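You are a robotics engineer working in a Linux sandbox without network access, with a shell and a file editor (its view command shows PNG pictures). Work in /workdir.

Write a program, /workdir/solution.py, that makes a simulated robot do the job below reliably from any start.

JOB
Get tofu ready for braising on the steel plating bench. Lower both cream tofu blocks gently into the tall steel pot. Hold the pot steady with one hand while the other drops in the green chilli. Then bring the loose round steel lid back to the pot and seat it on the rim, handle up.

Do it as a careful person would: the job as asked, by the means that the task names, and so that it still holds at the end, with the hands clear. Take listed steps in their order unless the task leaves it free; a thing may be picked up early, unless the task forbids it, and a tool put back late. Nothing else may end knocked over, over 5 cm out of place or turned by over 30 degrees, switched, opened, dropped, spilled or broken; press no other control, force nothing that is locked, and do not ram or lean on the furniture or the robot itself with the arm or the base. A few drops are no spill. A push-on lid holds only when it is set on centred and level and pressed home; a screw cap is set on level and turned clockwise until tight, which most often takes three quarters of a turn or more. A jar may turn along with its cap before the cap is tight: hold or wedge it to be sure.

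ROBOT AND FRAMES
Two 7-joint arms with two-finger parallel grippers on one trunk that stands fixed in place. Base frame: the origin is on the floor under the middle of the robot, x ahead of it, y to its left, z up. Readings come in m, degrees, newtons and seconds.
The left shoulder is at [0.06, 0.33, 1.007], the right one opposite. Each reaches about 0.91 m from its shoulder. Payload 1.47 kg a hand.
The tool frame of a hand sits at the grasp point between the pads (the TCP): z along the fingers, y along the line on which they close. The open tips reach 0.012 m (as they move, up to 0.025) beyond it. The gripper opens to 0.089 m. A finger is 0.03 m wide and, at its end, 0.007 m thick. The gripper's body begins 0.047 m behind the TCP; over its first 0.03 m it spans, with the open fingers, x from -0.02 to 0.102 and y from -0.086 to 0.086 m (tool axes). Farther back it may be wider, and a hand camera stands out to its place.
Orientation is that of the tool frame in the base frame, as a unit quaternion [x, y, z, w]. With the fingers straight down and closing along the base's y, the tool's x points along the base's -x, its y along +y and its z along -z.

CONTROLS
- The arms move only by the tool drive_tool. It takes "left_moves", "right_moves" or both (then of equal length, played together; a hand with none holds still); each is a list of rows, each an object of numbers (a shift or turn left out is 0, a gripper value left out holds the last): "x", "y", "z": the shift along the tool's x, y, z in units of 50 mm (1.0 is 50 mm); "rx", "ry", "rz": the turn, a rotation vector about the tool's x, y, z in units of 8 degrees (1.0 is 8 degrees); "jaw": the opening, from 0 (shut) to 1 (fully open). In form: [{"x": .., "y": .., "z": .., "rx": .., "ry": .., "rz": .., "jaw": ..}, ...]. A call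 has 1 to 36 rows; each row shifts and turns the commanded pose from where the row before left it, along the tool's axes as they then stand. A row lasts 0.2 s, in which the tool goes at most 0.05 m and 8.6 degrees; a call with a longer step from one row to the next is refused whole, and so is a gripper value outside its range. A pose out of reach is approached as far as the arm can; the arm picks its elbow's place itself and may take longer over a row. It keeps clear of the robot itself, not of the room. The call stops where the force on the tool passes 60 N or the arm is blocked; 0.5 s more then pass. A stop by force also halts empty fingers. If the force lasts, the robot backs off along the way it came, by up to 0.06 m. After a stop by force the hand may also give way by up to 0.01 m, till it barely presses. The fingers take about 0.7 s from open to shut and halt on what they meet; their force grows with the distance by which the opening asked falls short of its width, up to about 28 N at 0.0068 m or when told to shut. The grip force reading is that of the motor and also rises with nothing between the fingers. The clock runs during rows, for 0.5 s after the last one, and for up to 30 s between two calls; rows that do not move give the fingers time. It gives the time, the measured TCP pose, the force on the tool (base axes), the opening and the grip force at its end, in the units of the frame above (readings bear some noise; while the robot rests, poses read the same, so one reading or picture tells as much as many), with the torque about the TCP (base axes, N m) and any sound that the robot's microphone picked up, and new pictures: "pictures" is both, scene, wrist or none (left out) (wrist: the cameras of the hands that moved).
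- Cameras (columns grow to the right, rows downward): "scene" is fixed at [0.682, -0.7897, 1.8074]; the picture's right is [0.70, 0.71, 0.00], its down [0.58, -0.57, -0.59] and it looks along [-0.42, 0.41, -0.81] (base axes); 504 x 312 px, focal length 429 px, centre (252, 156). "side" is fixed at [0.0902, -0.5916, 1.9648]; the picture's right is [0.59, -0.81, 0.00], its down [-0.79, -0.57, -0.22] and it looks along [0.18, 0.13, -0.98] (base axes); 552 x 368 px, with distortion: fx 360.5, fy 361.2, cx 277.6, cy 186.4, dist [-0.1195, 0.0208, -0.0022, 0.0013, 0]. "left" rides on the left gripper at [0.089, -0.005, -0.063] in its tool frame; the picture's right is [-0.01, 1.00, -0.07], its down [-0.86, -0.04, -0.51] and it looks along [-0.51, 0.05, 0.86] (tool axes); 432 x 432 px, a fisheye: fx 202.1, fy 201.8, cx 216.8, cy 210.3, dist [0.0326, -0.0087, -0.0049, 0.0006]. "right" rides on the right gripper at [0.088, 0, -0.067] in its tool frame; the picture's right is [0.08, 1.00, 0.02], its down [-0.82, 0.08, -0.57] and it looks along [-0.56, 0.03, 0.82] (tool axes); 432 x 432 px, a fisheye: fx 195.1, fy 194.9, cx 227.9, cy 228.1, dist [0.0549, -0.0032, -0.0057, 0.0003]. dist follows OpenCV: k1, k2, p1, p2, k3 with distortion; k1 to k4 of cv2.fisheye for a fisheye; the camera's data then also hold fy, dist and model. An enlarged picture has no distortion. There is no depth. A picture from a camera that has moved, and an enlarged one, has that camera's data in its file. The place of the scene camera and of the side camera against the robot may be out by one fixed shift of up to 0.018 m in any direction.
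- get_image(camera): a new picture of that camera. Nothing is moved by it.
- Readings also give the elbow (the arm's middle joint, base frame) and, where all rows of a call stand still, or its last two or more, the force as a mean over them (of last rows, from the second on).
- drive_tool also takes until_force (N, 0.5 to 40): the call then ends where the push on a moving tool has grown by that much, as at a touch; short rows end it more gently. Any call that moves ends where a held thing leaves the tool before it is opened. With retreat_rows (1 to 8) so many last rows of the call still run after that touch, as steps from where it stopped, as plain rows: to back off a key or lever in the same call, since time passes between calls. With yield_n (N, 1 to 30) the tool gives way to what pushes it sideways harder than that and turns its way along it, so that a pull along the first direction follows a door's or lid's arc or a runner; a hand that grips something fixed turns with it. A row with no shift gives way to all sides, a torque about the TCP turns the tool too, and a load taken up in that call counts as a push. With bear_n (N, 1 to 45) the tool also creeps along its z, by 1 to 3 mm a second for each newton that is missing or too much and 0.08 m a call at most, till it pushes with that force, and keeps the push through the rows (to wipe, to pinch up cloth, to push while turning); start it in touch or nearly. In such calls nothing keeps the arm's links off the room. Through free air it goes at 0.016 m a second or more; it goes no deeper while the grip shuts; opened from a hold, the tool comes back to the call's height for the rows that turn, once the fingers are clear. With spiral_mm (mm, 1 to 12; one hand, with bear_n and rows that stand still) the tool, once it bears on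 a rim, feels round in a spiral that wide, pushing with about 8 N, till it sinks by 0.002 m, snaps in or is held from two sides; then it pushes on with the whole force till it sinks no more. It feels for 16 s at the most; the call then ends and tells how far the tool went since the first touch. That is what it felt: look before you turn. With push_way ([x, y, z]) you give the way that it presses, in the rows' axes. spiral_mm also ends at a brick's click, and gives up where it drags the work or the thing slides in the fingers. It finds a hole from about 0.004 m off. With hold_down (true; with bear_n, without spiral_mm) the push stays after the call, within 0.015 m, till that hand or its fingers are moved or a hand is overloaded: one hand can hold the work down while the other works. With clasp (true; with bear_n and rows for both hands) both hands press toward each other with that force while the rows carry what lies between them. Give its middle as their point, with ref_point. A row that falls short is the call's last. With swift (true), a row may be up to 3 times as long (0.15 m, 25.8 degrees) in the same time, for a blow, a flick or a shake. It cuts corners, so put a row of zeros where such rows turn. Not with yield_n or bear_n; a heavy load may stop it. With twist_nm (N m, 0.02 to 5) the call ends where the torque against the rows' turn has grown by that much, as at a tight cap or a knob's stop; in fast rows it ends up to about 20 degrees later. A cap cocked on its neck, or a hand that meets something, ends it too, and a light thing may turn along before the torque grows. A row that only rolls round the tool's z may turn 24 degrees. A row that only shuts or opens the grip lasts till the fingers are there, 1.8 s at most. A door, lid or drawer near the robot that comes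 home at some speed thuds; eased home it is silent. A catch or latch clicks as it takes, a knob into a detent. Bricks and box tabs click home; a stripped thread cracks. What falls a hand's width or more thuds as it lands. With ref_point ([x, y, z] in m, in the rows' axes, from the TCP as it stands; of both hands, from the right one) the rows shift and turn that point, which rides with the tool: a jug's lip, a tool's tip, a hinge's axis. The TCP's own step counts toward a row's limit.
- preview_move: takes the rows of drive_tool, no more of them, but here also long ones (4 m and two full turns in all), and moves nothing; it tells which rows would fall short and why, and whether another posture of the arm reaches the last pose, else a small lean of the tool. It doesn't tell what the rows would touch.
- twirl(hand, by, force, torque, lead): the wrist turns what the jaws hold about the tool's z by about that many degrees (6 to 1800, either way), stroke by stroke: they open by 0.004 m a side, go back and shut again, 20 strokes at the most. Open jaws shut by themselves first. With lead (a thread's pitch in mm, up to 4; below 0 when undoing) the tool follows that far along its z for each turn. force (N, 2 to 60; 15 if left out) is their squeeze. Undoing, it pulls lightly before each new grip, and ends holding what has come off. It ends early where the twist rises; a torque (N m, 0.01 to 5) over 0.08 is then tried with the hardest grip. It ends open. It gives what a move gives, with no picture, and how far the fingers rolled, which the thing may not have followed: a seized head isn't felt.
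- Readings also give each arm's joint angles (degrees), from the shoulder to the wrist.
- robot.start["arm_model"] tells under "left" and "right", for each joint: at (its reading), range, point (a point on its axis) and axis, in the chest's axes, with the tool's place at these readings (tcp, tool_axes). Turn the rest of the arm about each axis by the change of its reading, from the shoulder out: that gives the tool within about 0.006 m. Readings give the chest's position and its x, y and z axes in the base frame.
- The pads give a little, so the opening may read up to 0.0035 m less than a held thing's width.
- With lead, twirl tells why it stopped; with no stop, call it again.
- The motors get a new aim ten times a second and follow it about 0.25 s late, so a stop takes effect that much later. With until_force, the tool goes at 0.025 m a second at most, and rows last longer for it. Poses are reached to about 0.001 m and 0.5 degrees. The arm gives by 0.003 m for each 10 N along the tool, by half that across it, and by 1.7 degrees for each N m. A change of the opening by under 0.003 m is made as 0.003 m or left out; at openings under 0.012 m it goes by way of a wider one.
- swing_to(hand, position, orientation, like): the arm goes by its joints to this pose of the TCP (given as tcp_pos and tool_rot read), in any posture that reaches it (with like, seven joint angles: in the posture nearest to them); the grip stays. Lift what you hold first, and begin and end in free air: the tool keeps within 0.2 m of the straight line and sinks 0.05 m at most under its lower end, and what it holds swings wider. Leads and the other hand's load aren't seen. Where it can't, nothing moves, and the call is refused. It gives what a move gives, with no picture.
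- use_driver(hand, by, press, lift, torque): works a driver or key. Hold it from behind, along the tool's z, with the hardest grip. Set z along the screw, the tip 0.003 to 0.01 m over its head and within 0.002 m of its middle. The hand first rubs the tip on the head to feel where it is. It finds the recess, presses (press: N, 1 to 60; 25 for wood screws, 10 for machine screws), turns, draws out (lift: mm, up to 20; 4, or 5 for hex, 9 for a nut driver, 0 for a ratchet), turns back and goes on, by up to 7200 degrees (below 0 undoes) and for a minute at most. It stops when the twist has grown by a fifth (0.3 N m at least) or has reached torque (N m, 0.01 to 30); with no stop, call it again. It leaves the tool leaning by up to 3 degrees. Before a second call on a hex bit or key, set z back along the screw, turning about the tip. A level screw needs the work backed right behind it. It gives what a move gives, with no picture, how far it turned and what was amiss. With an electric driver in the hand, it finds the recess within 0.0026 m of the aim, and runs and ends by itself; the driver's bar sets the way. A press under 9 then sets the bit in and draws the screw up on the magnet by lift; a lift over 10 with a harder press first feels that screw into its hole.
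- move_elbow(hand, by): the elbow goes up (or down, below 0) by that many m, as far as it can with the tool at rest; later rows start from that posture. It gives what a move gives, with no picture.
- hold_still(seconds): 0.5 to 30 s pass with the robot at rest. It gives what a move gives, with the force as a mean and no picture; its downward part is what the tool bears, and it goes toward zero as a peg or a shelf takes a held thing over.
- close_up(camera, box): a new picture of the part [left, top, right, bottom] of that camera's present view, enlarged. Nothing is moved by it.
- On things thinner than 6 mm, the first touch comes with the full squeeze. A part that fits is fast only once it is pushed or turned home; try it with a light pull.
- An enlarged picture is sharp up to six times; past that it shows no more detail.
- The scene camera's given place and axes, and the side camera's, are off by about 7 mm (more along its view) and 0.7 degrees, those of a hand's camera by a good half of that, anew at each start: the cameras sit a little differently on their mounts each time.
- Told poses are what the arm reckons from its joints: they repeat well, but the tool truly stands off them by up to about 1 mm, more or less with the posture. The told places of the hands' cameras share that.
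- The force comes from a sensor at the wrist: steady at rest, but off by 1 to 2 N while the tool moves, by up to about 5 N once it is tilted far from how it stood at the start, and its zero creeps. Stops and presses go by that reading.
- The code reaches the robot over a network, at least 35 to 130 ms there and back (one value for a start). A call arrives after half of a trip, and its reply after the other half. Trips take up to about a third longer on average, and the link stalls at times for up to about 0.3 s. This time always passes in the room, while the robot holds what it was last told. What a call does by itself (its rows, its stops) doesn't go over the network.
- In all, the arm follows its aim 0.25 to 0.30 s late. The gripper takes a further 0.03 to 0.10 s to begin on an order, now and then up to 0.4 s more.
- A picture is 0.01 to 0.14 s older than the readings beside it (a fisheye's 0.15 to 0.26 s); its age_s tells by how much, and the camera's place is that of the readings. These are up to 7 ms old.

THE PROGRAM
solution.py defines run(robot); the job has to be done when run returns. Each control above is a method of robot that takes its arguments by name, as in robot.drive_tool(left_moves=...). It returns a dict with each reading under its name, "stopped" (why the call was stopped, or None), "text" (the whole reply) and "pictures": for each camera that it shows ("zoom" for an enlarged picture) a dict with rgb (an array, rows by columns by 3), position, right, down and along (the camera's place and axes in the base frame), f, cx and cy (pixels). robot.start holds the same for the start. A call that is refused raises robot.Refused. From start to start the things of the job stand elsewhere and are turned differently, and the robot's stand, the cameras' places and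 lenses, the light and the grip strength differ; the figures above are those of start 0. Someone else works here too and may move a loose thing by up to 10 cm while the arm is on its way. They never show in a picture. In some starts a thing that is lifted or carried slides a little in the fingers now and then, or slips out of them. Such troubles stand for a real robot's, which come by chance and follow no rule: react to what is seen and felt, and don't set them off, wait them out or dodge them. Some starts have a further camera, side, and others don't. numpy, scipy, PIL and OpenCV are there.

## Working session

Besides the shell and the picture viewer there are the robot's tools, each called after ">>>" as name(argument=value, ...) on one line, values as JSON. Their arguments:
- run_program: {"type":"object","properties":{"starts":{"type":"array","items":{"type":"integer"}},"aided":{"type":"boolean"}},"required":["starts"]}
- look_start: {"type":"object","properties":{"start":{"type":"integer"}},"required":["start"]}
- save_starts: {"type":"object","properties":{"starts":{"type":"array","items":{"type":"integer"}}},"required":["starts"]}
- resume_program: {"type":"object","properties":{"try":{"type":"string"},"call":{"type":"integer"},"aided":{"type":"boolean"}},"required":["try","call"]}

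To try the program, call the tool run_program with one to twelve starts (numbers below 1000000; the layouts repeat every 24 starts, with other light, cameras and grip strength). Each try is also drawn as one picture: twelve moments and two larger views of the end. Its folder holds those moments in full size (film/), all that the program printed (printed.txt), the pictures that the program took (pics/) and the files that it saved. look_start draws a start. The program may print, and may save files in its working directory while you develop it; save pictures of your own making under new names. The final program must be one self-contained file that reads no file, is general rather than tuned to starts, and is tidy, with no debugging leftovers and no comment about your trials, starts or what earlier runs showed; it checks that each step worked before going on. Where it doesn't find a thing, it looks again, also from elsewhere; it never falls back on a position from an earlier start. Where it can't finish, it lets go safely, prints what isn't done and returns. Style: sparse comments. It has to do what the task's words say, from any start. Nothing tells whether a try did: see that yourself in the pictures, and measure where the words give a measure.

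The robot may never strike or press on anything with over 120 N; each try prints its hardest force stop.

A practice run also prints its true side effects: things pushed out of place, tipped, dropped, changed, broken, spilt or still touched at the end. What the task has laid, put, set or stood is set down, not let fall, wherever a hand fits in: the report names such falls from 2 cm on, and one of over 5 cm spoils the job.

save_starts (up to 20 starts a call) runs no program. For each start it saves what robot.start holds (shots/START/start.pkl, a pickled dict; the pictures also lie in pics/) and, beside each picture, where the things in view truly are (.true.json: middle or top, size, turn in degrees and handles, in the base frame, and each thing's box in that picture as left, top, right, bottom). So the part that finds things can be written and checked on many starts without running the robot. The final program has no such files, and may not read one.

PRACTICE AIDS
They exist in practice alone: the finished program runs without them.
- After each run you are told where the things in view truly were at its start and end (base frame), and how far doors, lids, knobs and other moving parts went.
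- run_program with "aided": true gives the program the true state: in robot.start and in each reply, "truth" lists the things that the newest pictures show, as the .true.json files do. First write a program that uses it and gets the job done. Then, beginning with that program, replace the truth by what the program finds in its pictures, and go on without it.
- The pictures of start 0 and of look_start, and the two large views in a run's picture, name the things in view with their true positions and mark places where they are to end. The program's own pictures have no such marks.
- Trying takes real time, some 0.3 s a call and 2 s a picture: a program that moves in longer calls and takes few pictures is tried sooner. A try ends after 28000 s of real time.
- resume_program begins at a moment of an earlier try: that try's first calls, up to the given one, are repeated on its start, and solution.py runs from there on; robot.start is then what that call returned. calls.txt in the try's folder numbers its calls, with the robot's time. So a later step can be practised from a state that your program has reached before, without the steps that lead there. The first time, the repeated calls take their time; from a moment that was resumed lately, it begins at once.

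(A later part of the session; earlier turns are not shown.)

```bash
cd /workdir && cat src/10_base.py src/15_hand.py src/50_arm.py
```

```text
"""Tofu into the pot, the chilli in while the pot is held, the lid on top.

The hand is too wide to reach the pot's floor with a block that lies flat, so each
block is first stood on its end and then taken by its thin sides.
"""
import collections
import contextlib
import functools
import heapq
import itertools
from dataclasses import dataclass, replace

import cv2
import numpy as np
from numpy.linalg import inv
from scipy import ndimage, optimize
from scipy.spatial.transform import Rotation

UP = np.array([0.0, 0.0, 1.0])


class Trouble(Exception):
    """A step went wrong in a way that a fresh look and another try may mend."""


class Dropped(Trouble):
    """What a hand held has left it."""


class Blocked(Trouble):
    """There is no room or no way for a move."""


class Hopeless(Trouble):
    """No further try would help."""


class Lost(Hopeless):
    """A thing can't be found anywhere on the bench."""


def norm(v):
    return np.sqrt(np.einsum("...i,...i", v, v))


def unit(v):
    return v / np.maximum(norm(v)[..., None], 1e-12)


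def heading(yaw):
    a = np.radians(yaw)
    return np.stack([np.cos(a), np.sin(a), np.zeros_like(a)], axis=-1)


def azimuth(v):
    return np.degrees(np.arctan2(v[..., 1], v[..., 0]))


def wrap(angle, period=360):
    return (angle + period / 2) % period - period / 2


def at_height(p, z):
    return np.array([p[0], p[1], z])


def turn(rotvec):
    return Rotation.from_rotvec(rotvec).as_matrix()


def rotvec(R):
    return Rotation.from_matrix(R).as_rotvec()


def pointing_down(yaw, tilt=0.0, roll=0.0):
    """Tool axes with the camera's side toward yaw; a positive tilt lifts that side."""
    angles = np.stack(np.broadcast_arrays(yaw, np.negative(tilt), np.add(roll, 180)), -1)
    return Rotation.from_euler("ZYX", angles, degrees=True).as_matrix()


def frame(p=(0, 0, 0), R=np.eye(3)):
    p = np.asarray(p, float)
    T = np.zeros(np.broadcast_shapes(p.shape[:-1], R.shape[:-2]) + (4, 4))
    T[..., :3, :3], T[..., :3, 3], T[..., 3, 3] = R, p, 1
    return T


def raised(T, by):
    return frame(by * UP) @ T


def carried(T, points):
    return points @ T[..., :3, :3].swapaxes(-1, -2) + T[..., None, :3, 3]


def straight(start, goal, step):
    twist = rotvec(start[:3, :3].T @ goal[:3, :3])
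    shift = goal[:3, 3] - start[:3, 3]
    share = np.linspace(0, 1, int(max(norm(shift), 0.2 * norm(twist)) / step) + 2)[1:, None]
    return frame(start[:3, 3] + share * shift, start[:3, :3] @ turn(share * twist))


def xyz(x, y, z):
    return np.stack(np.broadcast_arrays(x, y, z), -1).astype(float)


def choices(*values):
    """Every combination, as one array for each list of values."""
    return [a.ravel() for a in np.meshgrid(*values, indexing="ij")]


def ranked(cost, penalty, batch=120):
    """(total, index) by rising cost plus penalty; penalties are worked out only as far as needed."""
    order, ready = [k for k in np.argsort(cost) if np.isfinite(cost[k])], []
    for start in range(0, len(order), batch):
        some = np.array(order[start:start + batch])
        while ready and ready[0][0] <= cost[some[0]] + 0.05:
            yield heapq.heappop(ready)
        for total, k in zip(cost[some] + penalty(some), some):
            if np.isfinite(total):
                heapq.heappush(ready, (total, k))
    yield from sorted(ready)


def few(options, count, purpose):
    options = list(itertools.islice(options, count))
    if not options:
        raise Blocked(f"there is no room to {purpose}")
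    return options


def in_turn(*penalties):
    """The sum of penalties, each asked only about what the earlier ones let pass."""
    def total(some):
        sums = np.zeros(len(some))
        for penalty in penalties:
            open_ = np.isfinite(sums)
            if open_.any():
                sums[open_] += penalty(some[open_])
        return sums
    return total


# ---------------------------------------------------------------- the robot's shape

def tip_reach(gap):
    """How far the fingertips stand beyond the TCP at this opening."""
    return np.sqrt(0.055**2 - (gap / 2 - 0.009)**2) - 0.030


def hand_boxes(gap):
    """The hand as boxes in tool axes: pads, fingers, knuckles, body, then camera and fittings."""
    g, tip = gap / 2, tip_reach(gap)
    knuckle = 0.057 + 0.35 * gap
    boxes = []
    for side in (1, -1):
        for x, y, z in [(0.016, (g, g + 0.007), (tip - 0.042, tip)),
                        (0.010, (g, g + 0.015), (tip - 0.056, tip - 0.008)),
                        (0.014, (g, knuckle), (-0.090, tip - 0.050))]:
            y = sorted(side * np.array(y))
            boxes.append(([-x, y[0], z[0]], [x, y[1], z[1]]))
    boxes += [([-0.034, -0.054, -0.160], [0.034, 0.054, -0.048]),
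              ([0.072, -0.021, -0.108], [0.113, 0.021, -0.062]),
              ([0.034, -0.008, -0.142], [0.098, 0.008, -0.100]),
              ([-0.059, -0.022, -0.127], [-0.034, 0.022, -0.084]),
              ([-0.042, -0.057, -0.185], [0.042, 0.042, -0.160])]
    return np.array(boxes)


@functools.lru_cache(maxsize=None)
def hand_points(gap):
    points = []
    for low, high in hand_boxes(gap):
        counts = np.maximum(np.round((high - low) / (0.009 if high[2] > 0 else 0.022)).astype(int) + 1, 2)
        grid = np.stack(choices(*map(np.linspace, low, high, counts)), -1)
        points.append(grid[box_distance(grid, low, high) > -1e-6])
    return np.vstack(points)


def box_distance(points, low, high):
    d = np.maximum(low - points, points - high)
    return norm(np.maximum(d, 0)) + np.minimum(d.max(-1), 0)


class Chain:
    """An arm's joints, for many postures at once."""
    STRETCH = 0.649
    BALLS = np.array([0.045] * 3 + [0.05] * 2 + [0.055] * 6 + [0.07] * 7)

    def __init__(self, start, hand):
        model = start["arm_model"][hand]
        chest, axes = np.array(start["chest position"]), np.array(start["chest axes"])
        self.at, (self.low, self.high) = np.radians(model["at"]), np.radians(model["range"]).T
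        self.points, self.axes = chest + np.array(model["point"]) @ axes, unit(np.array(model["axis"]) @ axes)
        self.tool = frame(chest + np.array(model["tcp"]) @ axes, turn(rotvec((np.array(model["tool_axes"]) @ axes).T)))
        self.shoulder = self.points[0]
        self.outward = np.sign(self.shoulder[1])

    def forward(self, q):
        T, points, axes = np.tile(np.eye(4), (len(q), 1, 1)), [], []
        for point, axis, angle in zip(self.points, self.axes, (q - self.at).T):
            points.append(T[:, :3, :3] @ point + T[:, :3, 3])
            axes.append(T[:, :3, :3] @ axis)
            R = turn(np.outer(angle, axis))
            T = T @ frame(point - R @ point, R)
        return T @ self.tool, np.stack(points, 1), np.stack(axes, 1)

    def improve(self, q, poses, pull=0.0):
        """One step toward the poses; pull draws the elbow up. Also gives the miss before the step."""
        T, points, axes = self.forward(q)
        miss = np.c_[poses[:, :3, 3] - T[:, :3, 3], 0.25 * rotvec(poses[:, :3, :3] @ T[:, :3, :3].swapaxes(1, 2))]
        Jt = np.concatenate([np.cross(axes, T[:, None, :3, 3] - points), 0.25 * axes], axis=2)
        J, drift = Jt.swapaxes(1, 2), (-pull * q * [0, 0, 0.6, 0, 0.1, 0, 0])[..., None]
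        step = (drift + Jt @ np.linalg.solve(J @ Jt + 1e-4 * np.eye(6), miss[..., None] - J @ drift))[..., 0]
        return q + step * np.minimum(1, 0.4 / (np.abs(step).max(1, keepdims=True) + 1e-9)), norm(miss)

    def solve(self, poses):
        """Postures with the elbow up for these poses, and by how much each misses."""
        q = np.tile([0, 0.1, 0, 1.4, 0, 1.3, 0], (len(poses), 1))
        q[:, 0] = np.radians(azimuth(poses[:, :3, 3] - 0.25 * poses[:, :3, 2] - self.shoulder)) * self.axes[0, 2]
        T, _, axes = self.forward(q)
        q[:, 6] = (rotvec(poses[:, :3, :3] @ T[:, :3, :3].swapaxes(1, 2)) * axes[:, 6]).sum(1)
        for i in range(23):
            q, miss = self.improve(q, poses, i < 16)
            q[:, 6] = wrap(q[:, 6], 2 * np.pi)
        return q, miss

    def track(self, q, path):
        """The postures along a path that begins at q, or None if the arm can't follow it."""
        postures = [q[None]]
        for pose in path[:, None]:
            q = postures[-1]
            for _ in range(6):
                q, miss = self.improve(q, pose)
                if miss < 0.001:
                    break
            if miss > 0.001 or (q < self.low + 0.03).any() or (q > self.high - 0.03).any():
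                return None
            postures.append(q)
        return np.vstack(postures[1:])

    def strain(self, q, miss):
        """0 for an easy posture, more near a limit, infinite where the arm can't."""
        slack = np.degrees(np.minimum(q - self.low, self.high - q).min(1))
        spare = self.STRETCH - norm(self.forward(q)[1][:, 5] - self.shoulder)
        cramp = np.clip(np.abs(q[:, 4]) - 1.0, 0, None)
        return np.where(miss < 0.001, tight(slack, 4, 35) / 2 + tight(spare, 0.004, 0.04) / 2 + cramp, np.inf)

    def balls(self, q):
        """Centres of the balls that cover wrist, forearm, upper arm and column."""
        T, points, axes = self.forward(q)
        shoulder, elbow, wrist = points[:, 0], points[:, 3], points[:, 5]
        out = 0.04 * self.outward * axes[:, 5]
        centres = [T[:, :3, 3] - d * T[:, :3, 2] for d in (0.19, 0.23, 0.27)] + [wrist, wrist + out]
        centres += [elbow + t * (wrist - elbow) + side for t in (0.25, 0.5, 0.75) for side in (0, out)]
        centres += [shoulder + t * (elbow - shoulder) for t in (0.33, 0.66, 1)]
        centres += [shoulder + s * 0.03 * axes[:, 1] for s in (1, -1)] + [shoulder - d * UP for d in (0.08, 0.16)]
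        return np.stack(centres, 1)


def tight(room, least, ample):
    """A penalty that is 0 with ample room, 2 with the least that will do, and infinite below that."""
    return np.where(room >= least, 2 * np.clip((ample - room) / (ample - least), 0, 1)**2, np.inf)


@dataclass
class ArmShape:
    """An arm as an obstacle for the other one, with the margin that the robot keeps."""
    pose: np.ndarray
    gap: float
    centres: np.ndarray

    def distance(self, points):
        local = carried(inv(self.pose), points)
        parts = [box_distance(local, low, high) for low, high in hand_boxes(self.gap)]
        parts += [norm(points - centre) - radius for centre, radius in zip(self.centres, Chain.BALLS)]
        return np.min(parts, axis=0) - 0.015


# ---------------------------------------------------------------- moving an arm

class Arm:
    """One arm: where it may go among the things of the room, and going there."""

    def __init__(self, room, name):
        self.room, self.name = room, name
        self.chain = Chain(room.robot.start, name)
        self.held, self.load, self.origin, self.other = {}, None, None, None
        self.failed = []

    def read(self, key):
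        return np.array(self.room.latest[f"{self.name}_{key}"], float)

    @property
    def pose(self):
        return frame(self.read("tcp_pos"), Rotation.from_quat(self.read("tool_rot")).as_matrix())

    @property
    def joints(self):
        return np.radians(self.read("joint angles"))

    @property
    def gap(self):
        return float(np.clip(self.read("finger_gap"), 0, 0.089))

    def take(self, *things):
        self.held = {thing: inv(self.pose) @ thing.pose for thing in things}
        self.load = carried(inv(self.pose), np.vstack([thing.body() for thing in things]))

    def leave(self):
        """Notes that what the hand held now lies below it."""
        for thing, relative in self.held.items():
            now = self.pose @ relative
            thing.foot, thing.yaw = at_height(now[:3, 3], self.room.height), azimuth(now[:3, 0])
        self.held, self.load = {}, None

    def grips_something(self):
        return self.gap > 0.002 and self.read("finger_force") > 0.7

    def check_grip(self):
        if not self.grips_something():
            self.leave()
            raise Dropped(f"the {self.name} hand is empty")

    def shape(self, pose=None, gap=None):
        if pose is None:
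            return ArmShape(self.pose, self.gap, self.chain.balls(self.joints[None])[0])
        return ArmShape(pose, gap, self.chain.balls(self.chain.solve(pose[None])[0])[0])

    def obstacles(self, *skip):
        return [thing for thing in self.room.things() if thing not in skip] + [self.other.shape()]

    def hand_room(self, poses, gap, obstacles, load=None):
        """The least distance of the hand and its load from the obstacles and the bench, at each pose."""
        local = hand_points(round(gap, 3))
        points = carried(poses, local if load is None else np.vstack([local, load]))
        room = np.min([norm(points[..., :2] - self.chain.shoulder[:2]) - 0.09, norm(points[..., :2]) - 0.06], axis=0)
        for thing in obstacles:
            near = thing.distance(carried(poses, -0.08 * UP[None]))[:, 0] < (0.2 if load is None else 0.35)
            room[near] = np.minimum(room[near], thing.distance(points[near]))
        slim = np.r_[local[:, 2] > -0.02, np.ones(points.shape[1] - len(local), bool)]
        return (np.minimum(room, points[..., 2] - self.room.height + 0.02 * slim) - 0.002 * ~slim).min(1)

    def arm_room(self, q, obstacles):
        centres = self.chain.balls(q)[:, :-4]
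        room = [thing.distance(centres) for thing in obstacles] + [centres[..., 2] - self.room.height]
        return (np.min(room, axis=0) - Chain.BALLS[:-4]).min(1)

    def penalty(self, poses, gap, obstacles, lift=0.05, load=None):
        """How awkward each pose is, together with the pose that much above it."""
        def posture(some, by):
            q, miss = self.chain.solve(raised(poses[some], by))
            return (self.chain.strain(q, miss) + tight(self.arm_room(q, obstacles), 0.008, 0.04)) / 2

        again = sum((norm((poses - pose)[:, :3, 3]) < 0.07) & (np.abs(poses - pose).max((1, 2)) < 0.15) for pose in self.failed)
        return again + in_turn(lambda some: tight(self.hand_room(poses[some], gap, obstacles, load), 0.002, 0.02),
                               lambda some: posture(some, 0), lambda some: posture(some, lift))(np.arange(len(poses)))

    def route(self, start, joints, goal, gap, step=0.045):
        """Poses, one for each row, that lead up, across and down to goal."""
        centre, obstacles = at_height(self.chain.shoulder, 0), self.obstacles()
        a, b = start[:3, 3] - centre, goal[:3, 3] - centre
        change = Rotation.from_matrix(goal[:3, :3] @ start[:3, :3].T).as_quat()
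        short = wrap(2 * np.arctan2(change[2], change[3]), 2 * np.pi)
        ends = self.hand_room(np.stack([start, goal]), gap, obstacles, self.load) - 0.003
        tops = np.r_[max(a[2], b[2]) + np.arange(0, 0.33, 0.04), (a[2] + b[2]) / 2, min(a[2], b[2])]
        shapes = [(0, 1, 0.02), (0.2, 1, 0.02), (0, 0.8, 0.02), (0.3, 0.7, 0.015), (0, 1, 0.008), (0.4, 0.6, 0.008)]
        for (first, last, margin), top, spin in itertools.product(shapes, tops, [short, short - np.copysign(2 * np.pi, short)]):
            lean = rotvec(start[:3, :3].T @ turn(-spin * UP) @ goal[:3, :3])
            share, z, need = [], [], []
            for s0, s1, z0, z1, room in [(0, first, a[2], top, ends[0]), (first, last, top, top, margin),
                                         (last, 1, top, b[2], ends[1])]:
                n = int(np.ceil(max(np.hypot((s1 - s0) * 1.1 * norm((b - a)[:2]), z1 - z0) / step,
                                    (s1 - s0) * np.degrees(np.hypot(spin, norm(lean))) / 7.5)))
                share, z = np.r_[share, np.linspace(s0, s1, n + 1)[1:]], np.r_[z, np.linspace(z0, z1, n + 1)[1:]]
                need += [min(room, margin)] * n
            radius = norm(a[:2]) + share * (norm(b[:2]) - norm(a[:2]))
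            way = heading(azimuth(a) + share * wrap(azimuth(b) - azimuth(a)))
            path = frame(centre + radius[:, None] * way + np.outer(z, UP),
                         turn(np.outer(share * spin, UP)) @ start[:3, :3] @ turn(np.outer(share, lean)))
            if (self.hand_room(path, gap, obstacles, self.load) < need).any():
                continue
            q = self.chain.track(joints, path)
            if q is not None and self.arm_room(q, obstacles).min() > 0:
                return path
        return None

    def follow(self, path, gap=None, **options):
        """Drives through the poses; True if a touch ended it."""
        rows, last = [], self.pose
        for pose in path:
            step = inv(last) @ pose
            twist = rotvec(step[:3, :3])
            n = int(max(norm(step[:3, 3]) / 0.049, np.degrees(norm(twist)) / 8.4)) + 1
            for i in range(n):
                values = np.r_[step[:3, 3] @ turn(twist * i / n) / 0.05, np.degrees(twist) / 8] / n
                rows.append(dict(zip(("x", "y", "z", "rx", "ry", "rz"), values.tolist())))
            last = pose
        if gap is not None:
            rows[0]["jaw"] = min(gap / 0.089, 1)
        for first in range(0, len(rows), 36):
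            stopped = self.room.call("drive_tool", **{f"{self.name}_moves": rows[first:first + 36]}, **options)["stopped"]
            if stopped and "left the tool" in stopped:
                self.leave()
                raise Dropped(f"the {self.name} hand lost what it held")
            if stopped and "as was asked" not in stopped:
                raise Trouble(stopped)
            if stopped:
                return True
        return False

    def miss(self, goal):
        step = inv(self.pose) @ goal
        return norm(step[:3, 3]) + 0.1 * norm(rotvec(step[:3, :3]))

    def move(self, goal, step=0.03, **options):
        """Goes straight to goal; True if a touch ended it."""
        touched = self.follow(straight(self.pose, goal, step), **options)
        if not touched and self.miss(goal) > 0.015:
            raise Trouble(f"the {self.name} arm fell short")
        return touched

    def feel(self, goal, force):
        """Creeps toward goal; True if something pushes back before it gets there."""
        rest = self.read("ft_force")
        for _ in range(5):
            if not self.move(goal, 0.004, until_force=force):
                return False
            if norm(self.read("ft_force") - rest) > 0.6 * force:
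                break
        return True

    def jaw(self, *gaps):
        self.room.call("drive_tool", **{f"{self.name}_moves": [{"jaw": min(gap / 0.089, 1)} for gap in gaps]})

    def squeeze(self, gaps, firm):
        """Tries each gap until the fingers press that firmly. They make no small steps, so they open before each."""
        for gap in gaps:
            self.jaw(min(self.gap, gap + 0.002) + 0.0045, gap)
            if self.read("finger_force") > firm:
                return

    def swing(self, goal, joints=None):
        """Goes by the joints, as a rule into the posture with the elbow up; only for free air."""
        like = np.degrees(self.chain.solve(goal[None])[0][0] if joints is None else joints)
        try:
            self.room.call("swing_to", hand=self.name, position=goal[:3, 3].tolist(), like=like.tolist(),
                           orientation=Rotation.from_matrix(goal[:3, :3]).as_quat().tolist())
        except self.room.robot.Refused:
            return False
        return self.miss(goal) < 0.01

    def travel(self, *goals, gap=None, step=None):
        """Goes to the first of the goals to which there is a way, and gives its number."""
        step = step or (0.025 if self.held else 0.045)
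        if self.miss(goals[0]) < 0.002:
            self.follow(goals[:1], gap)
            return 0
        for attempt in range(2):
            for k, goal in enumerate(goals):
                path = self.route(self.pose, self.joints, goal, max(self.gap, gap or 0), step)
                if path is not None:
                    self.follow(path, gap)
                    if self.miss(goal) < 0.008:
                        return k
            if self.held or attempt:
                break
            self.unwind(goals[0])
        self.failed += goals
        raise Blocked(f"the {self.name} arm found no way")

    def high_poses(self, near):
        """Poses in free air above near, the most alike first."""
        inward, upright = choices(np.arange(0, 0.3, 0.04), [0, 0.5, 1])
        way = unit(at_height(near[:3, 3] - self.chain.shoulder, 0))
        poses = frame(at_height(near[:3, 3], self.room.height + 0.36) - np.outer(inward, way),
                      turn(np.outer(upright, np.cross(near[:3, 2], -UP))) @ near[:3, :3])
        found = ranked(5 * inward + upright / 2, lambda some: self.penalty(poses[some], self.gap, self.obstacles(), 0))
        return [poses[k] for _, k in found]

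    def unwind(self, goal):
        """Rises into free air and there takes a posture from which goal is easy to reach."""
        here = self.pose
        top = self.room.height + 0.36
        if here[2, 3] < top - 0.03:
            lifts = raised(here, np.arange(0.02, top - here[2, 3], 0.02)[:, None])
            self.follow([*lifts[self.chain.solve(lifts)[1] < 0.001], *self.high_poses(here)[:1]] or lifts)
        if self.pose[2, 3] < top - 0.08:
            return
        for pose in self.high_poses(goal)[:10]:
            back = self.chain.track(self.chain.solve(goal[None])[0][0], straight(goal, pose, 0.02))
            if back is not None and self.route(pose, back[-1], goal, self.gap) is not None and self.swing(pose, back[-1]):
                return

    @property
    def rest(self):
        return frame(self.chain.shoulder + [0.27, 0, 0.24], pointing_down(10 * self.chain.outward))

    def park(self):
        if self.miss(self.rest) > 0.01 and not (self.pose[2, 3] > self.room.height + 0.33 and self.swing(self.rest)):
            self.travel(self.rest)

    def withdraw(self, opening):
        self.jaw(opening)
        self.move(self.pose @ frame(-0.06 * UP), 0.015)
        self.park()
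```

```bash
cd /workdir && cat src/60_room.py src/70_grips.py src/71_pot.py
```

```text
# ---------------------------------------------------------------- keeping track of the room

class Room:
    """What the robot knows of the bench and the things on it. The near hand's camera does the looking."""

    def __init__(self, robot):
        self.robot, self.latest = robot, robot.start
        self.near, self.far = Arm(self, "right"), Arm(self, "left")
        self.near.other, self.far.other = self.far, self.near
        self.mount = np.zeros(6)
        self.height = self.bench = self.pot = self.lid = self.chilli = self.tongs = None
        self.blocks, self.homes = [], {}
        self.sides = itertools.cycle((50, -50))

    def call(self, control, **arguments):
        self.latest = {**self.latest, **getattr(self.robot, control)(**arguments)}
        return self.latest

    def things(self):
        return [thing for thing in (self.bench, self.pot, self.lid, self.chilli, self.tongs, *self.blocks)
                if thing and thing not in self.near.held]

    def cover(self, thing):
        """What may hide a thing from the camera."""
        return None if thing is self.pot or thing.foot[2] > self.height + 0.1 else self.pot

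    def snap(self, target, half):
        """The whole picture, and an enlarged one of what lies within half of target."""
        arm = self.near
        self.call("hold_still", seconds=0.5)
        wide = View(self.call("get_image", camera=arm.name)["pictures"][arm.name], arm.pose, arm.gap, arm.load)
        size = len(wide.rgb)
        reach = int(min(wide.f[0] * np.arctan2(half, norm(target - wide.position)), 0.34 * size))
        u, v = np.clip(wide.project(target), reach, size - reach).astype(int).tolist()
        zoom = self.call("close_up", camera=arm.name, box=[u - reach, v - reach, u + reach, v + reach])["pictures"]["zoom"]
        return [wide.correct(self.mount), View(zoom, arm.pose, arm.gap, arm.load).correct(self.mount)]

    def lookouts(self, target, above, yaw, tilt):
        """Poses from which the camera looks down on target, the best first. A load stays over the bare bench."""
        arm = self.near
        outward = azimuth(target - arm.chain.shoulder)
        yaws, tilts, back, aside = choices(outward + np.arange(-150, 151, 15), [0, 15, 30, 45], np.arange(0, 0.33, 0.03),
                                           [0.03, 0.06, 0.09] if arm.held else [0])
        R = pointing_down(yaws, tilts)
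        eyes = at_height(target, self.height + above) - np.outer(back, heading(outward)) - aside[:, None] * heading(yaws)
        poses = frame(eyes - R @ [0.088, 0, -0.065], R)
        sight = np.einsum("ni,nij->nj", unit(target - eyes), R)
        cost = 12 * back + np.abs(wrap(yaws - yaw)) / 120 + np.abs(tilts - tilt) / 40
        cost[(sight[:, 0] < -0.55) | (sight[:, 0] > 0.15) | (np.abs(sight[:, 1]) > 0.5)] = np.inf
        if arm.held:
            cost += tight(norm((poses[:, :3, 3] - target)[:, :2]), 0.11, 0.15) + tight(self.bench.room(poses[:, :3, 3]), 0, 0.08)
        obstacles = arm.obstacles()
        found = ranked(cost, in_turn(
            lambda some: tight(arm.hand_room(poses[some], arm.gap, obstacles, arm.load), 0.025, 0.04),
            lambda some: arm.penalty(poses[some], arm.gap, obstacles, 0, arm.load)))
        return (poses[k] for _, k in found)

    def look(self, target, above, half, yaw=None):
        arm = self.near
        yaw = azimuth(arm.pose[:3, 1]) + 90 if yaw is None else yaw
        poses = few(self.lookouts(target, above, yaw, 15), 16, "look from")[::3]
        if not arm.held and abs(arm.joints[2]) > 0.9:
            arm.unwind(poses[0])
        arm.travel(*poses)
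        return self.snap(target, half)

    def survey(self):
        """Finds the pot in the first pictures, then looks along the bench on both sides of it."""
        hands = {arm.name: arm.pose for arm in (self.near, self.far)}
        guesses = pot_guesses([View(picture, hands.get(name)) for name, picture in self.robot.start["pictures"].items()])
        safe = min(pose[2, 3] for pose in hands.values()) - 0.42
        for attempt in range(5):
            guess = guesses[0]
            self.near, self.far = sorted((self.near, self.far), key=lambda arm: norm(arm.chain.shoulder - guess.foot))
            self.height = max(guess.foot[2], min(safe, guess.foot[2] + 0.04))
            self.far.park()
            views = self.sweep(guess.foot)
            found = [pair for z in np.arange(-0.075, 0.08, 0.015)
                     for pair in find(Pot(), views[::2], guess.foot + z * UP, 0.2, count=1, rise=0.006)]
            pot, score = max(found, key=lambda pair: pair[1])
            if score < 0.25:
                guesses.append(guesses.pop(0))
                continue
            self.pot, self.height, guesses[0] = pot, pot.foot[2], pot
            close = self.take_stock(views)
            unmoved = all(self.agrees(thing, views, 0.4, 0.02) for thing in close)
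            if attempt > 1 or (unmoved and not any(self.lacks(view, pot) for view in views[::2])):
                return self.measure(views, close)
        raise Lost("the pot is nowhere to be seen")

    def sweep(self, centre):
        views = []
        for along, yaw, tilt in [(-0.3, 20, 30), (-0.15, 100, 0), (0, -110, 30), (0.15, -30, 0), (0.3, 70, 15)]:
            target = at_height(centre - self.near.chain.outward * along * heading(azimuth(centre) + 90), self.height)
            poses = self.lookouts(target, 0.46, azimuth(target - self.near.chain.shoulder) + yaw, tilt)
            if any(self.near.swing(pose) for pose in itertools.islice(poses, 4)):
                views += self.snap(target, 0.36)
        self.mount = calibrate(views)
        return [view.correct(self.mount) for view in views]

    def take_stock(self, views):
        """Finds every thing. Gives, for each, the pictures that showed it from close by."""
        foot = self.pot.foot
        tongs, score = find(Tongs(), views, foot, 0.62, self.pot, 2)[0]
        self.tongs = tongs if score > Tongs.SURE else None
        self.blocks, self.chilli, self.lid = [Block(foot), Block(foot)], Chilli(foot), Lid(foot)
        close = {thing: self.seek(thing, views) for thing in (*self.blocks, self.chilli, self.lid)}
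        return {**close, self.pot: self.locate(self.pot)}

    def measure(self, views, close):
        """Maps the bench, feels its height, and fits the things' places and sizes to that."""
        views = views + [view for pair in close.values() for view in pair]
        self.mount = calibrate(views)
        views = [view.correct(self.mount) for view in views]
        small = [thing for thing in (self.chilli, self.tongs, *self.blocks) if thing]
        self.bench = Bench(views, self.pot, self.lid, small)
        self.touch_bench()
        for thing in (self.pot, self.lid, *small):
            thing.foot = at_height(thing.foot, self.height)
            its_views, cover = close.get(thing, views)[1:], self.cover(thing)
            sized = fit(thing, its_views, cover, grow=0.02)[0]
            thing.become(sized if abs(sized.scale - 1) > 0.025 else fit(thing, its_views, cover)[0])

    def spots(self, centre, half, room, skip=()):
        """Places on the bench with that much free room around them."""
        spots = level_grid(at_height(centre, self.height), half, 0.025).reshape(-1, 3)
        spots = spots[self.free(spots, skip) >= room]
        return spots[np.argsort(norm(spots - centre))]

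    def free(self, points, skip=()):
        loose = [thing.distance(points) for thing in self.things() if thing is not self.bench and thing not in skip]
        return np.min([self.bench.room(points), *loose], axis=0)

    def touch_bench(self):
        arm = self.near
        centre = (self.pot.foot + self.blocks[0].foot + self.blocks[1].foot) / 3
        spots = self.spots(centre, 0.35, 0.04)
        k, yaw = choices(np.arange(len(spots)), np.arange(0, 360, 30))
        poses = frame(spots[k] + tip_reach(0.02) * UP, pointing_down(yaw))
        cost = 4 * norm(spots[k] - centre) + tight(self.free(spots[k]), 0.04, 0.07)
        for _, best in ranked(cost, lambda some: arm.penalty(poses[some], 0.02, arm.obstacles())):
            arm.travel(raised(poses[best], 0.05), gap=0.02)
            arm.move(raised(poses[best], 0.015))
            touched = arm.feel(raised(poses[best], -0.015), 4)
            height = arm.pose[2, 3] - tip_reach(0.02)
            arm.move(raised(poses[best], 0.05))
            if touched and abs(height - self.height) < 0.01:
                self.height = height
            return

    def inspect(self, thing, yaw):
        return self.look(thing.middle, 0.39 if self.near.held else 0.32 if self.cover(thing) else 0.44, 0.17, yaw)

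    def locate(self, thing, yaw=None):
        """Looks at a thing afresh and notes where it is now. Gives the pictures that showed it."""
        outward = azimuth(thing.foot - self.near.chain.shoulder)
        ways, wides = [yaw, outward + 60, outward - 60], []
        for _ in range(4):
            before = thing.foot
            views = self.inspect(thing, ways[len(wides) % 3])
            if not self.spot(thing, views[1:], 0.13):
                wides.append(views[0])
            elif norm(thing.foot - before) < 0.04:
                self.glance(views[0], thing)
                return views
        return self.seek(thing, wides or views)

    def leads(self, thing, views):
        """Where a thing may be: by these pictures first, then by new ones from all along the bench."""
        yield from self.sightings(thing, views, at_height(thing.foot, self.height), 0.6, 6)[:3]
        shoulder = self.near.chain.shoulder
        for aside in (20, -20, 0, 45, -45, 70, -70):
            with contextlib.suppress(Blocked):
                place = at_height(shoulder + 0.48 * heading(azimuth(thing.foot - shoulder) + aside), self.height)
                yield from self.sightings(thing, self.look(place, 0.42, 0.31)[1:], place, 0.28, 4)[:2]

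    def seek(self, thing, views):
        """Checks the leads from close by until one is sure, or else takes the best. Gives its pictures."""
        checked, best = [], (0.7, None, None)
        for _, guess in self.leads(thing, views):
            if any(norm(guess.foot - place) < 0.03 for place in checked):
                continue
            checked.append(guess.foot)
            with contextlib.suppress(Blocked):
                pair = self.inspect(guess, azimuth(guess.foot - self.near.chain.shoulder) + next(self.sides))
                for sureness, seen in self.sightings(thing, pair[1:], guess.foot, 0.04, 1):
                    if sureness > best[0]:
                        best = sureness, seen, pair
            if best[0] > 1:
                break
        if best[1] is None:
            raise Lost(f"the {thing.NAME} is nowhere to be seen")
        thing.become(best[1])
        return best[2]

    def sightings(self, thing, views, centre, half, count):
        """(sureness, look-alike), the surest first. 1 is sure, and being at the thing's last place adds to it."""
        twins = [block for block in self.blocks if block is not thing] if isinstance(thing, Block) else []
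        found = []
        for seen, score in find(thing, views, centre, half, self.cover(thing), count):
            moved = norm(seen.foot - thing.foot)
            on_bench = self.bench is None or self.bench.room(seen.foot) > 0 or moved < 0.13
            if on_bench and all(norm(seen.foot - twin.foot) > 0.038 for twin in twins):
                found.append((score / thing.SURE + 0.3 * (moved < 0.02), seen))
        return sorted(found, key=lambda pair: -pair[0])

    def spot(self, thing, views, half):
        """Moves a thing to where the pictures show it; False if they don't."""
        found = self.sightings(thing, views, thing.foot, half, 2)
        sure = bool(found) and found[0][0] > 1
        if sure:
            thing.become(found[0][1])
        return sure

    def agrees(self, thing, views, share, within=0.008):
        """Whether the pictures show a thing where it is believed to be."""
        seen, score = fit(thing, views, self.cover(thing), shift=0.002)
        return score > share * thing.SURE and norm(seen.foot - thing.foot) < within

    def lacks(self, view, thing):
        """Whether a picture shows the thing's place without the thing."""
        shown = view.sees(thing.place(thing.outline()[:, :3]), self.cover(thing))
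        return shown.mean() > 0.7 and not self.agrees(thing, [view], 0.7, 0.025)

    def glance(self, view, *known):
        """Notices other things that are plainly no longer where they were; True if there are any."""
        moved = False
        for thing in self.things():
            if thing not in (self.bench, *known) and norm((thing.middle - view.position)[:2]) < 0.33:
                before = thing.foot
                if self.lacks(view, thing) and self.spot(thing, [view], 0.13):
                    moved |= norm(thing.foot - before) > 0.02
        return moved


# ---------------------------------------------------------------- picking and placing

@dataclass
class Grip:
    cost: float
    pose: np.ndarray
    width: float
    opening: float


def fingertips(tips, R, width):
    return frame(tips - tip_reach(width) * R[..., 2], R)


def low_tips(tilt, roll=0.0, opening=0.0):
    """The height of the fingertips' middle at which their lowest corner just clears the bench."""
    return 0.003 + 0.016 * np.abs(np.sin(np.radians(tilt))) + (opening / 2 + 0.007) * np.abs(np.sin(np.radians(roll)))


def grips(arm, thing, poses, cost, width, slacks=(0.014, 0.007)):
    """The grips that fit, the best first. The poses are in the thing's frame."""
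    poses, obstacles = thing.pose @ poses, arm.obstacles(thing)
    cost = cost + tight(arm.hand_room(poses, width, obstacles), 0.002, 0.012)

    def with_slack(slack):
        found = ranked(cost + 80 * (slacks[0] - slack), lambda some: arm.penalty(poses[some], width + slack, obstacles))
        return (Grip(total, poses[k], width, width + slack) for total, k in found)

    return heapq.merge(*map(with_slack, slacks), key=lambda grip: grip.cost)


def pick(room, thing, grip, gaps=None, firm=3.3):
    """Takes hold of a thing after a last look; softly, if there are gaps to try."""
    arm = room.near
    arm.origin = grip
    arm.travel(raised(grip.pose, 0.06), gap=grip.opening)
    wide, zoom = room.snap(grip.pose[:3, 3], 0.09)
    if not room.agrees(thing, [zoom], 0.6) or room.glance(wide, thing):
        raise Trouble(f"the {thing.NAME} or something near it has moved")
    arm.move(raised(grip.pose, 0.035))
    if arm.feel(grip.pose, 4) and arm.miss(grip.pose) > 0.005:
        raise Trouble(f"the fingers met something above the {thing.NAME}")
    if gaps is None:
        arm.jaw(0.0)
    else:
        arm.squeeze(gaps, firm)
    if not arm.grips_something():
        arm.jaw(grip.opening)
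        raise Trouble(f"the fingers missed the {thing.NAME}")
    arm.take(thing)


def lift(arm):
    arm.move(raised(arm.pose, 0.045), 0.012)
    arm.check_grip()


def let_go(arm, opening, rise=0.06):
    arm.leave()
    arm.jaw(opening)
    arm.move(raised(arm.pose, rise), 0.02)


def set_down(arm, poses, opening, force=1.5):
    """Puts the load down at the first of the poses that the arm gets to, and gives its number."""
    k = arm.travel(*[raised(pose, 0.04) for pose in poses])
    arm.check_grip()
    arm.feel(raised(poses[k], -0.008), force)
    let_go(arm, opening)
    return k


def clear_hands(room):
    """Takes the far hand away, and puts back what the near one holds."""
    near, far = room.near, room.far
    with contextlib.suppress(Trouble):
        if far.miss(far.rest) > 0.01:
            far.withdraw(0.045)
    with contextlib.suppress(Trouble):
        if near.held:
            set_down(near, [near.origin.pose], near.origin.opening)
    with contextlib.suppress(Trouble):
        if not near.held and near.pose[2, 3] < room.height + 0.22:
            let_go(near, near.gap + 0.004, room.height + 0.23 - near.pose[2, 3])


@contextlib.contextmanager
def recovering(room):
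    try:
        yield
    except Hopeless:
        raise
    except Trouble as trouble:
        print(f"Trying again, since {trouble}.")
        clear_hands(room)
        if room.near.origin:
            room.near.failed.append(room.near.origin.pose)


def restore(room, thing, bring, within):
    """Brings a thing that had to be moved back to its place."""
    home = room.homes.get(thing)
    if home is None:
        return
    for _ in range(4):
        with recovering(room):
            room.locate(thing)
            if norm(thing.body() - carried(home, thing.local(thing.body()))).mean() < within:
                return
            bring(room, home)
    print(f"Not done: putting the {thing.NAME} back.")


def over_rim(room, pose):
    return raised(pose, room.pot.rim[2] + 0.025 - carried(pose, room.near.load)[:, 2].min())


def hover_over_pot(room, plan):
    """Brings the load over the rim above one of the planned poses, looking until the pot is surely below."""
    arm, pot = room.near, room.pot
    for _ in range(4):
        poses, before = plan(), pot.foot
        hovers = [over_rim(room, pose) for pose in poses]
        k = arm.travel(*hovers)
        arm.check_grip()
        if not room.spot(pot, room.snap(pot.rim, 0.2), 0.13):
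            room.locate(pot)
        elif norm(pot.foot - before) < 0.012:
            arm.move(frame(pot.foot - before) @ hovers[k])
            return frame(pot.foot - before) @ poses[k]
    raise Trouble("the pot keeps moving")


def landed_in_pot(room, thing, shown):
    """Whether a thing that left the hand over the pot is in it: shown by a picture, or else nowhere around it."""
    pot = room.pot
    if norm(thing.foot - pot.foot) > Pot.RADIUS + 0.02:
        return False
    room.locate(pot)
    if shown(room.snap(pot.foot, 0.1)[1]):
        return True
    try:
        room.locate(thing)
    except Lost:
        return True
    return False


# ---------------------------------------------------------------- shifting the pot

def pot_spots(room):
    """Places to which the pot can be slid in a straight line, and what each costs."""
    pot = room.pot
    spots = room.spots(pot.foot, 0.3, 0.07, [pot])
    ways = np.linspace(pot.foot, spots, 8)
    room_on_way = np.min([thing.distance(ways) for thing in room.things() if thing is not pot], axis=0)
    spots = spots[room_on_way.min(0) > min(0.095, room_on_way[0, 0] - 0.003)]
    return spots, 6 * norm(spots - pot.foot) + tight(room.bench.room(spots), 0.07, 0.095)


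def slide_pot(room, target):
    """Draws the pot over the bench by its rim."""
    arm, pot = room.near, room.pot
    yaw, side, tilt = choices(np.arange(0, 360, 15), [90, -90], [0, 15])
    tips = pot.scale * (Pot.RADIUS - 0.002) * heading(yaw) + (pot.scale * Pot.HEIGHT - 0.028) * UP
    poses = fingertips(tips, pointing_down(yaw + side, tilt), 0.006)
    cost = np.abs(wrap(yaw + pot.yaw - azimuth(target[:3, 3] - pot.foot), 180)) / 60 + tilt / 40
    cost += arm.penalty(target @ poses, 0.03, arm.obstacles(pot))
    grip, = few(grips(arm, pot, poses, cost, 0.006, (0.024,)), 1, "take the pot")
    path = straight(pot.pose, target, 0.004) @ inv(pot.pose) @ grip.pose
    pick(room, pot, grip)
    room.homes.setdefault(pot, pot.pose)
    try:
        arm.follow(path, until_force=20)
    finally:
        let_go(arm, grip.opening)
```

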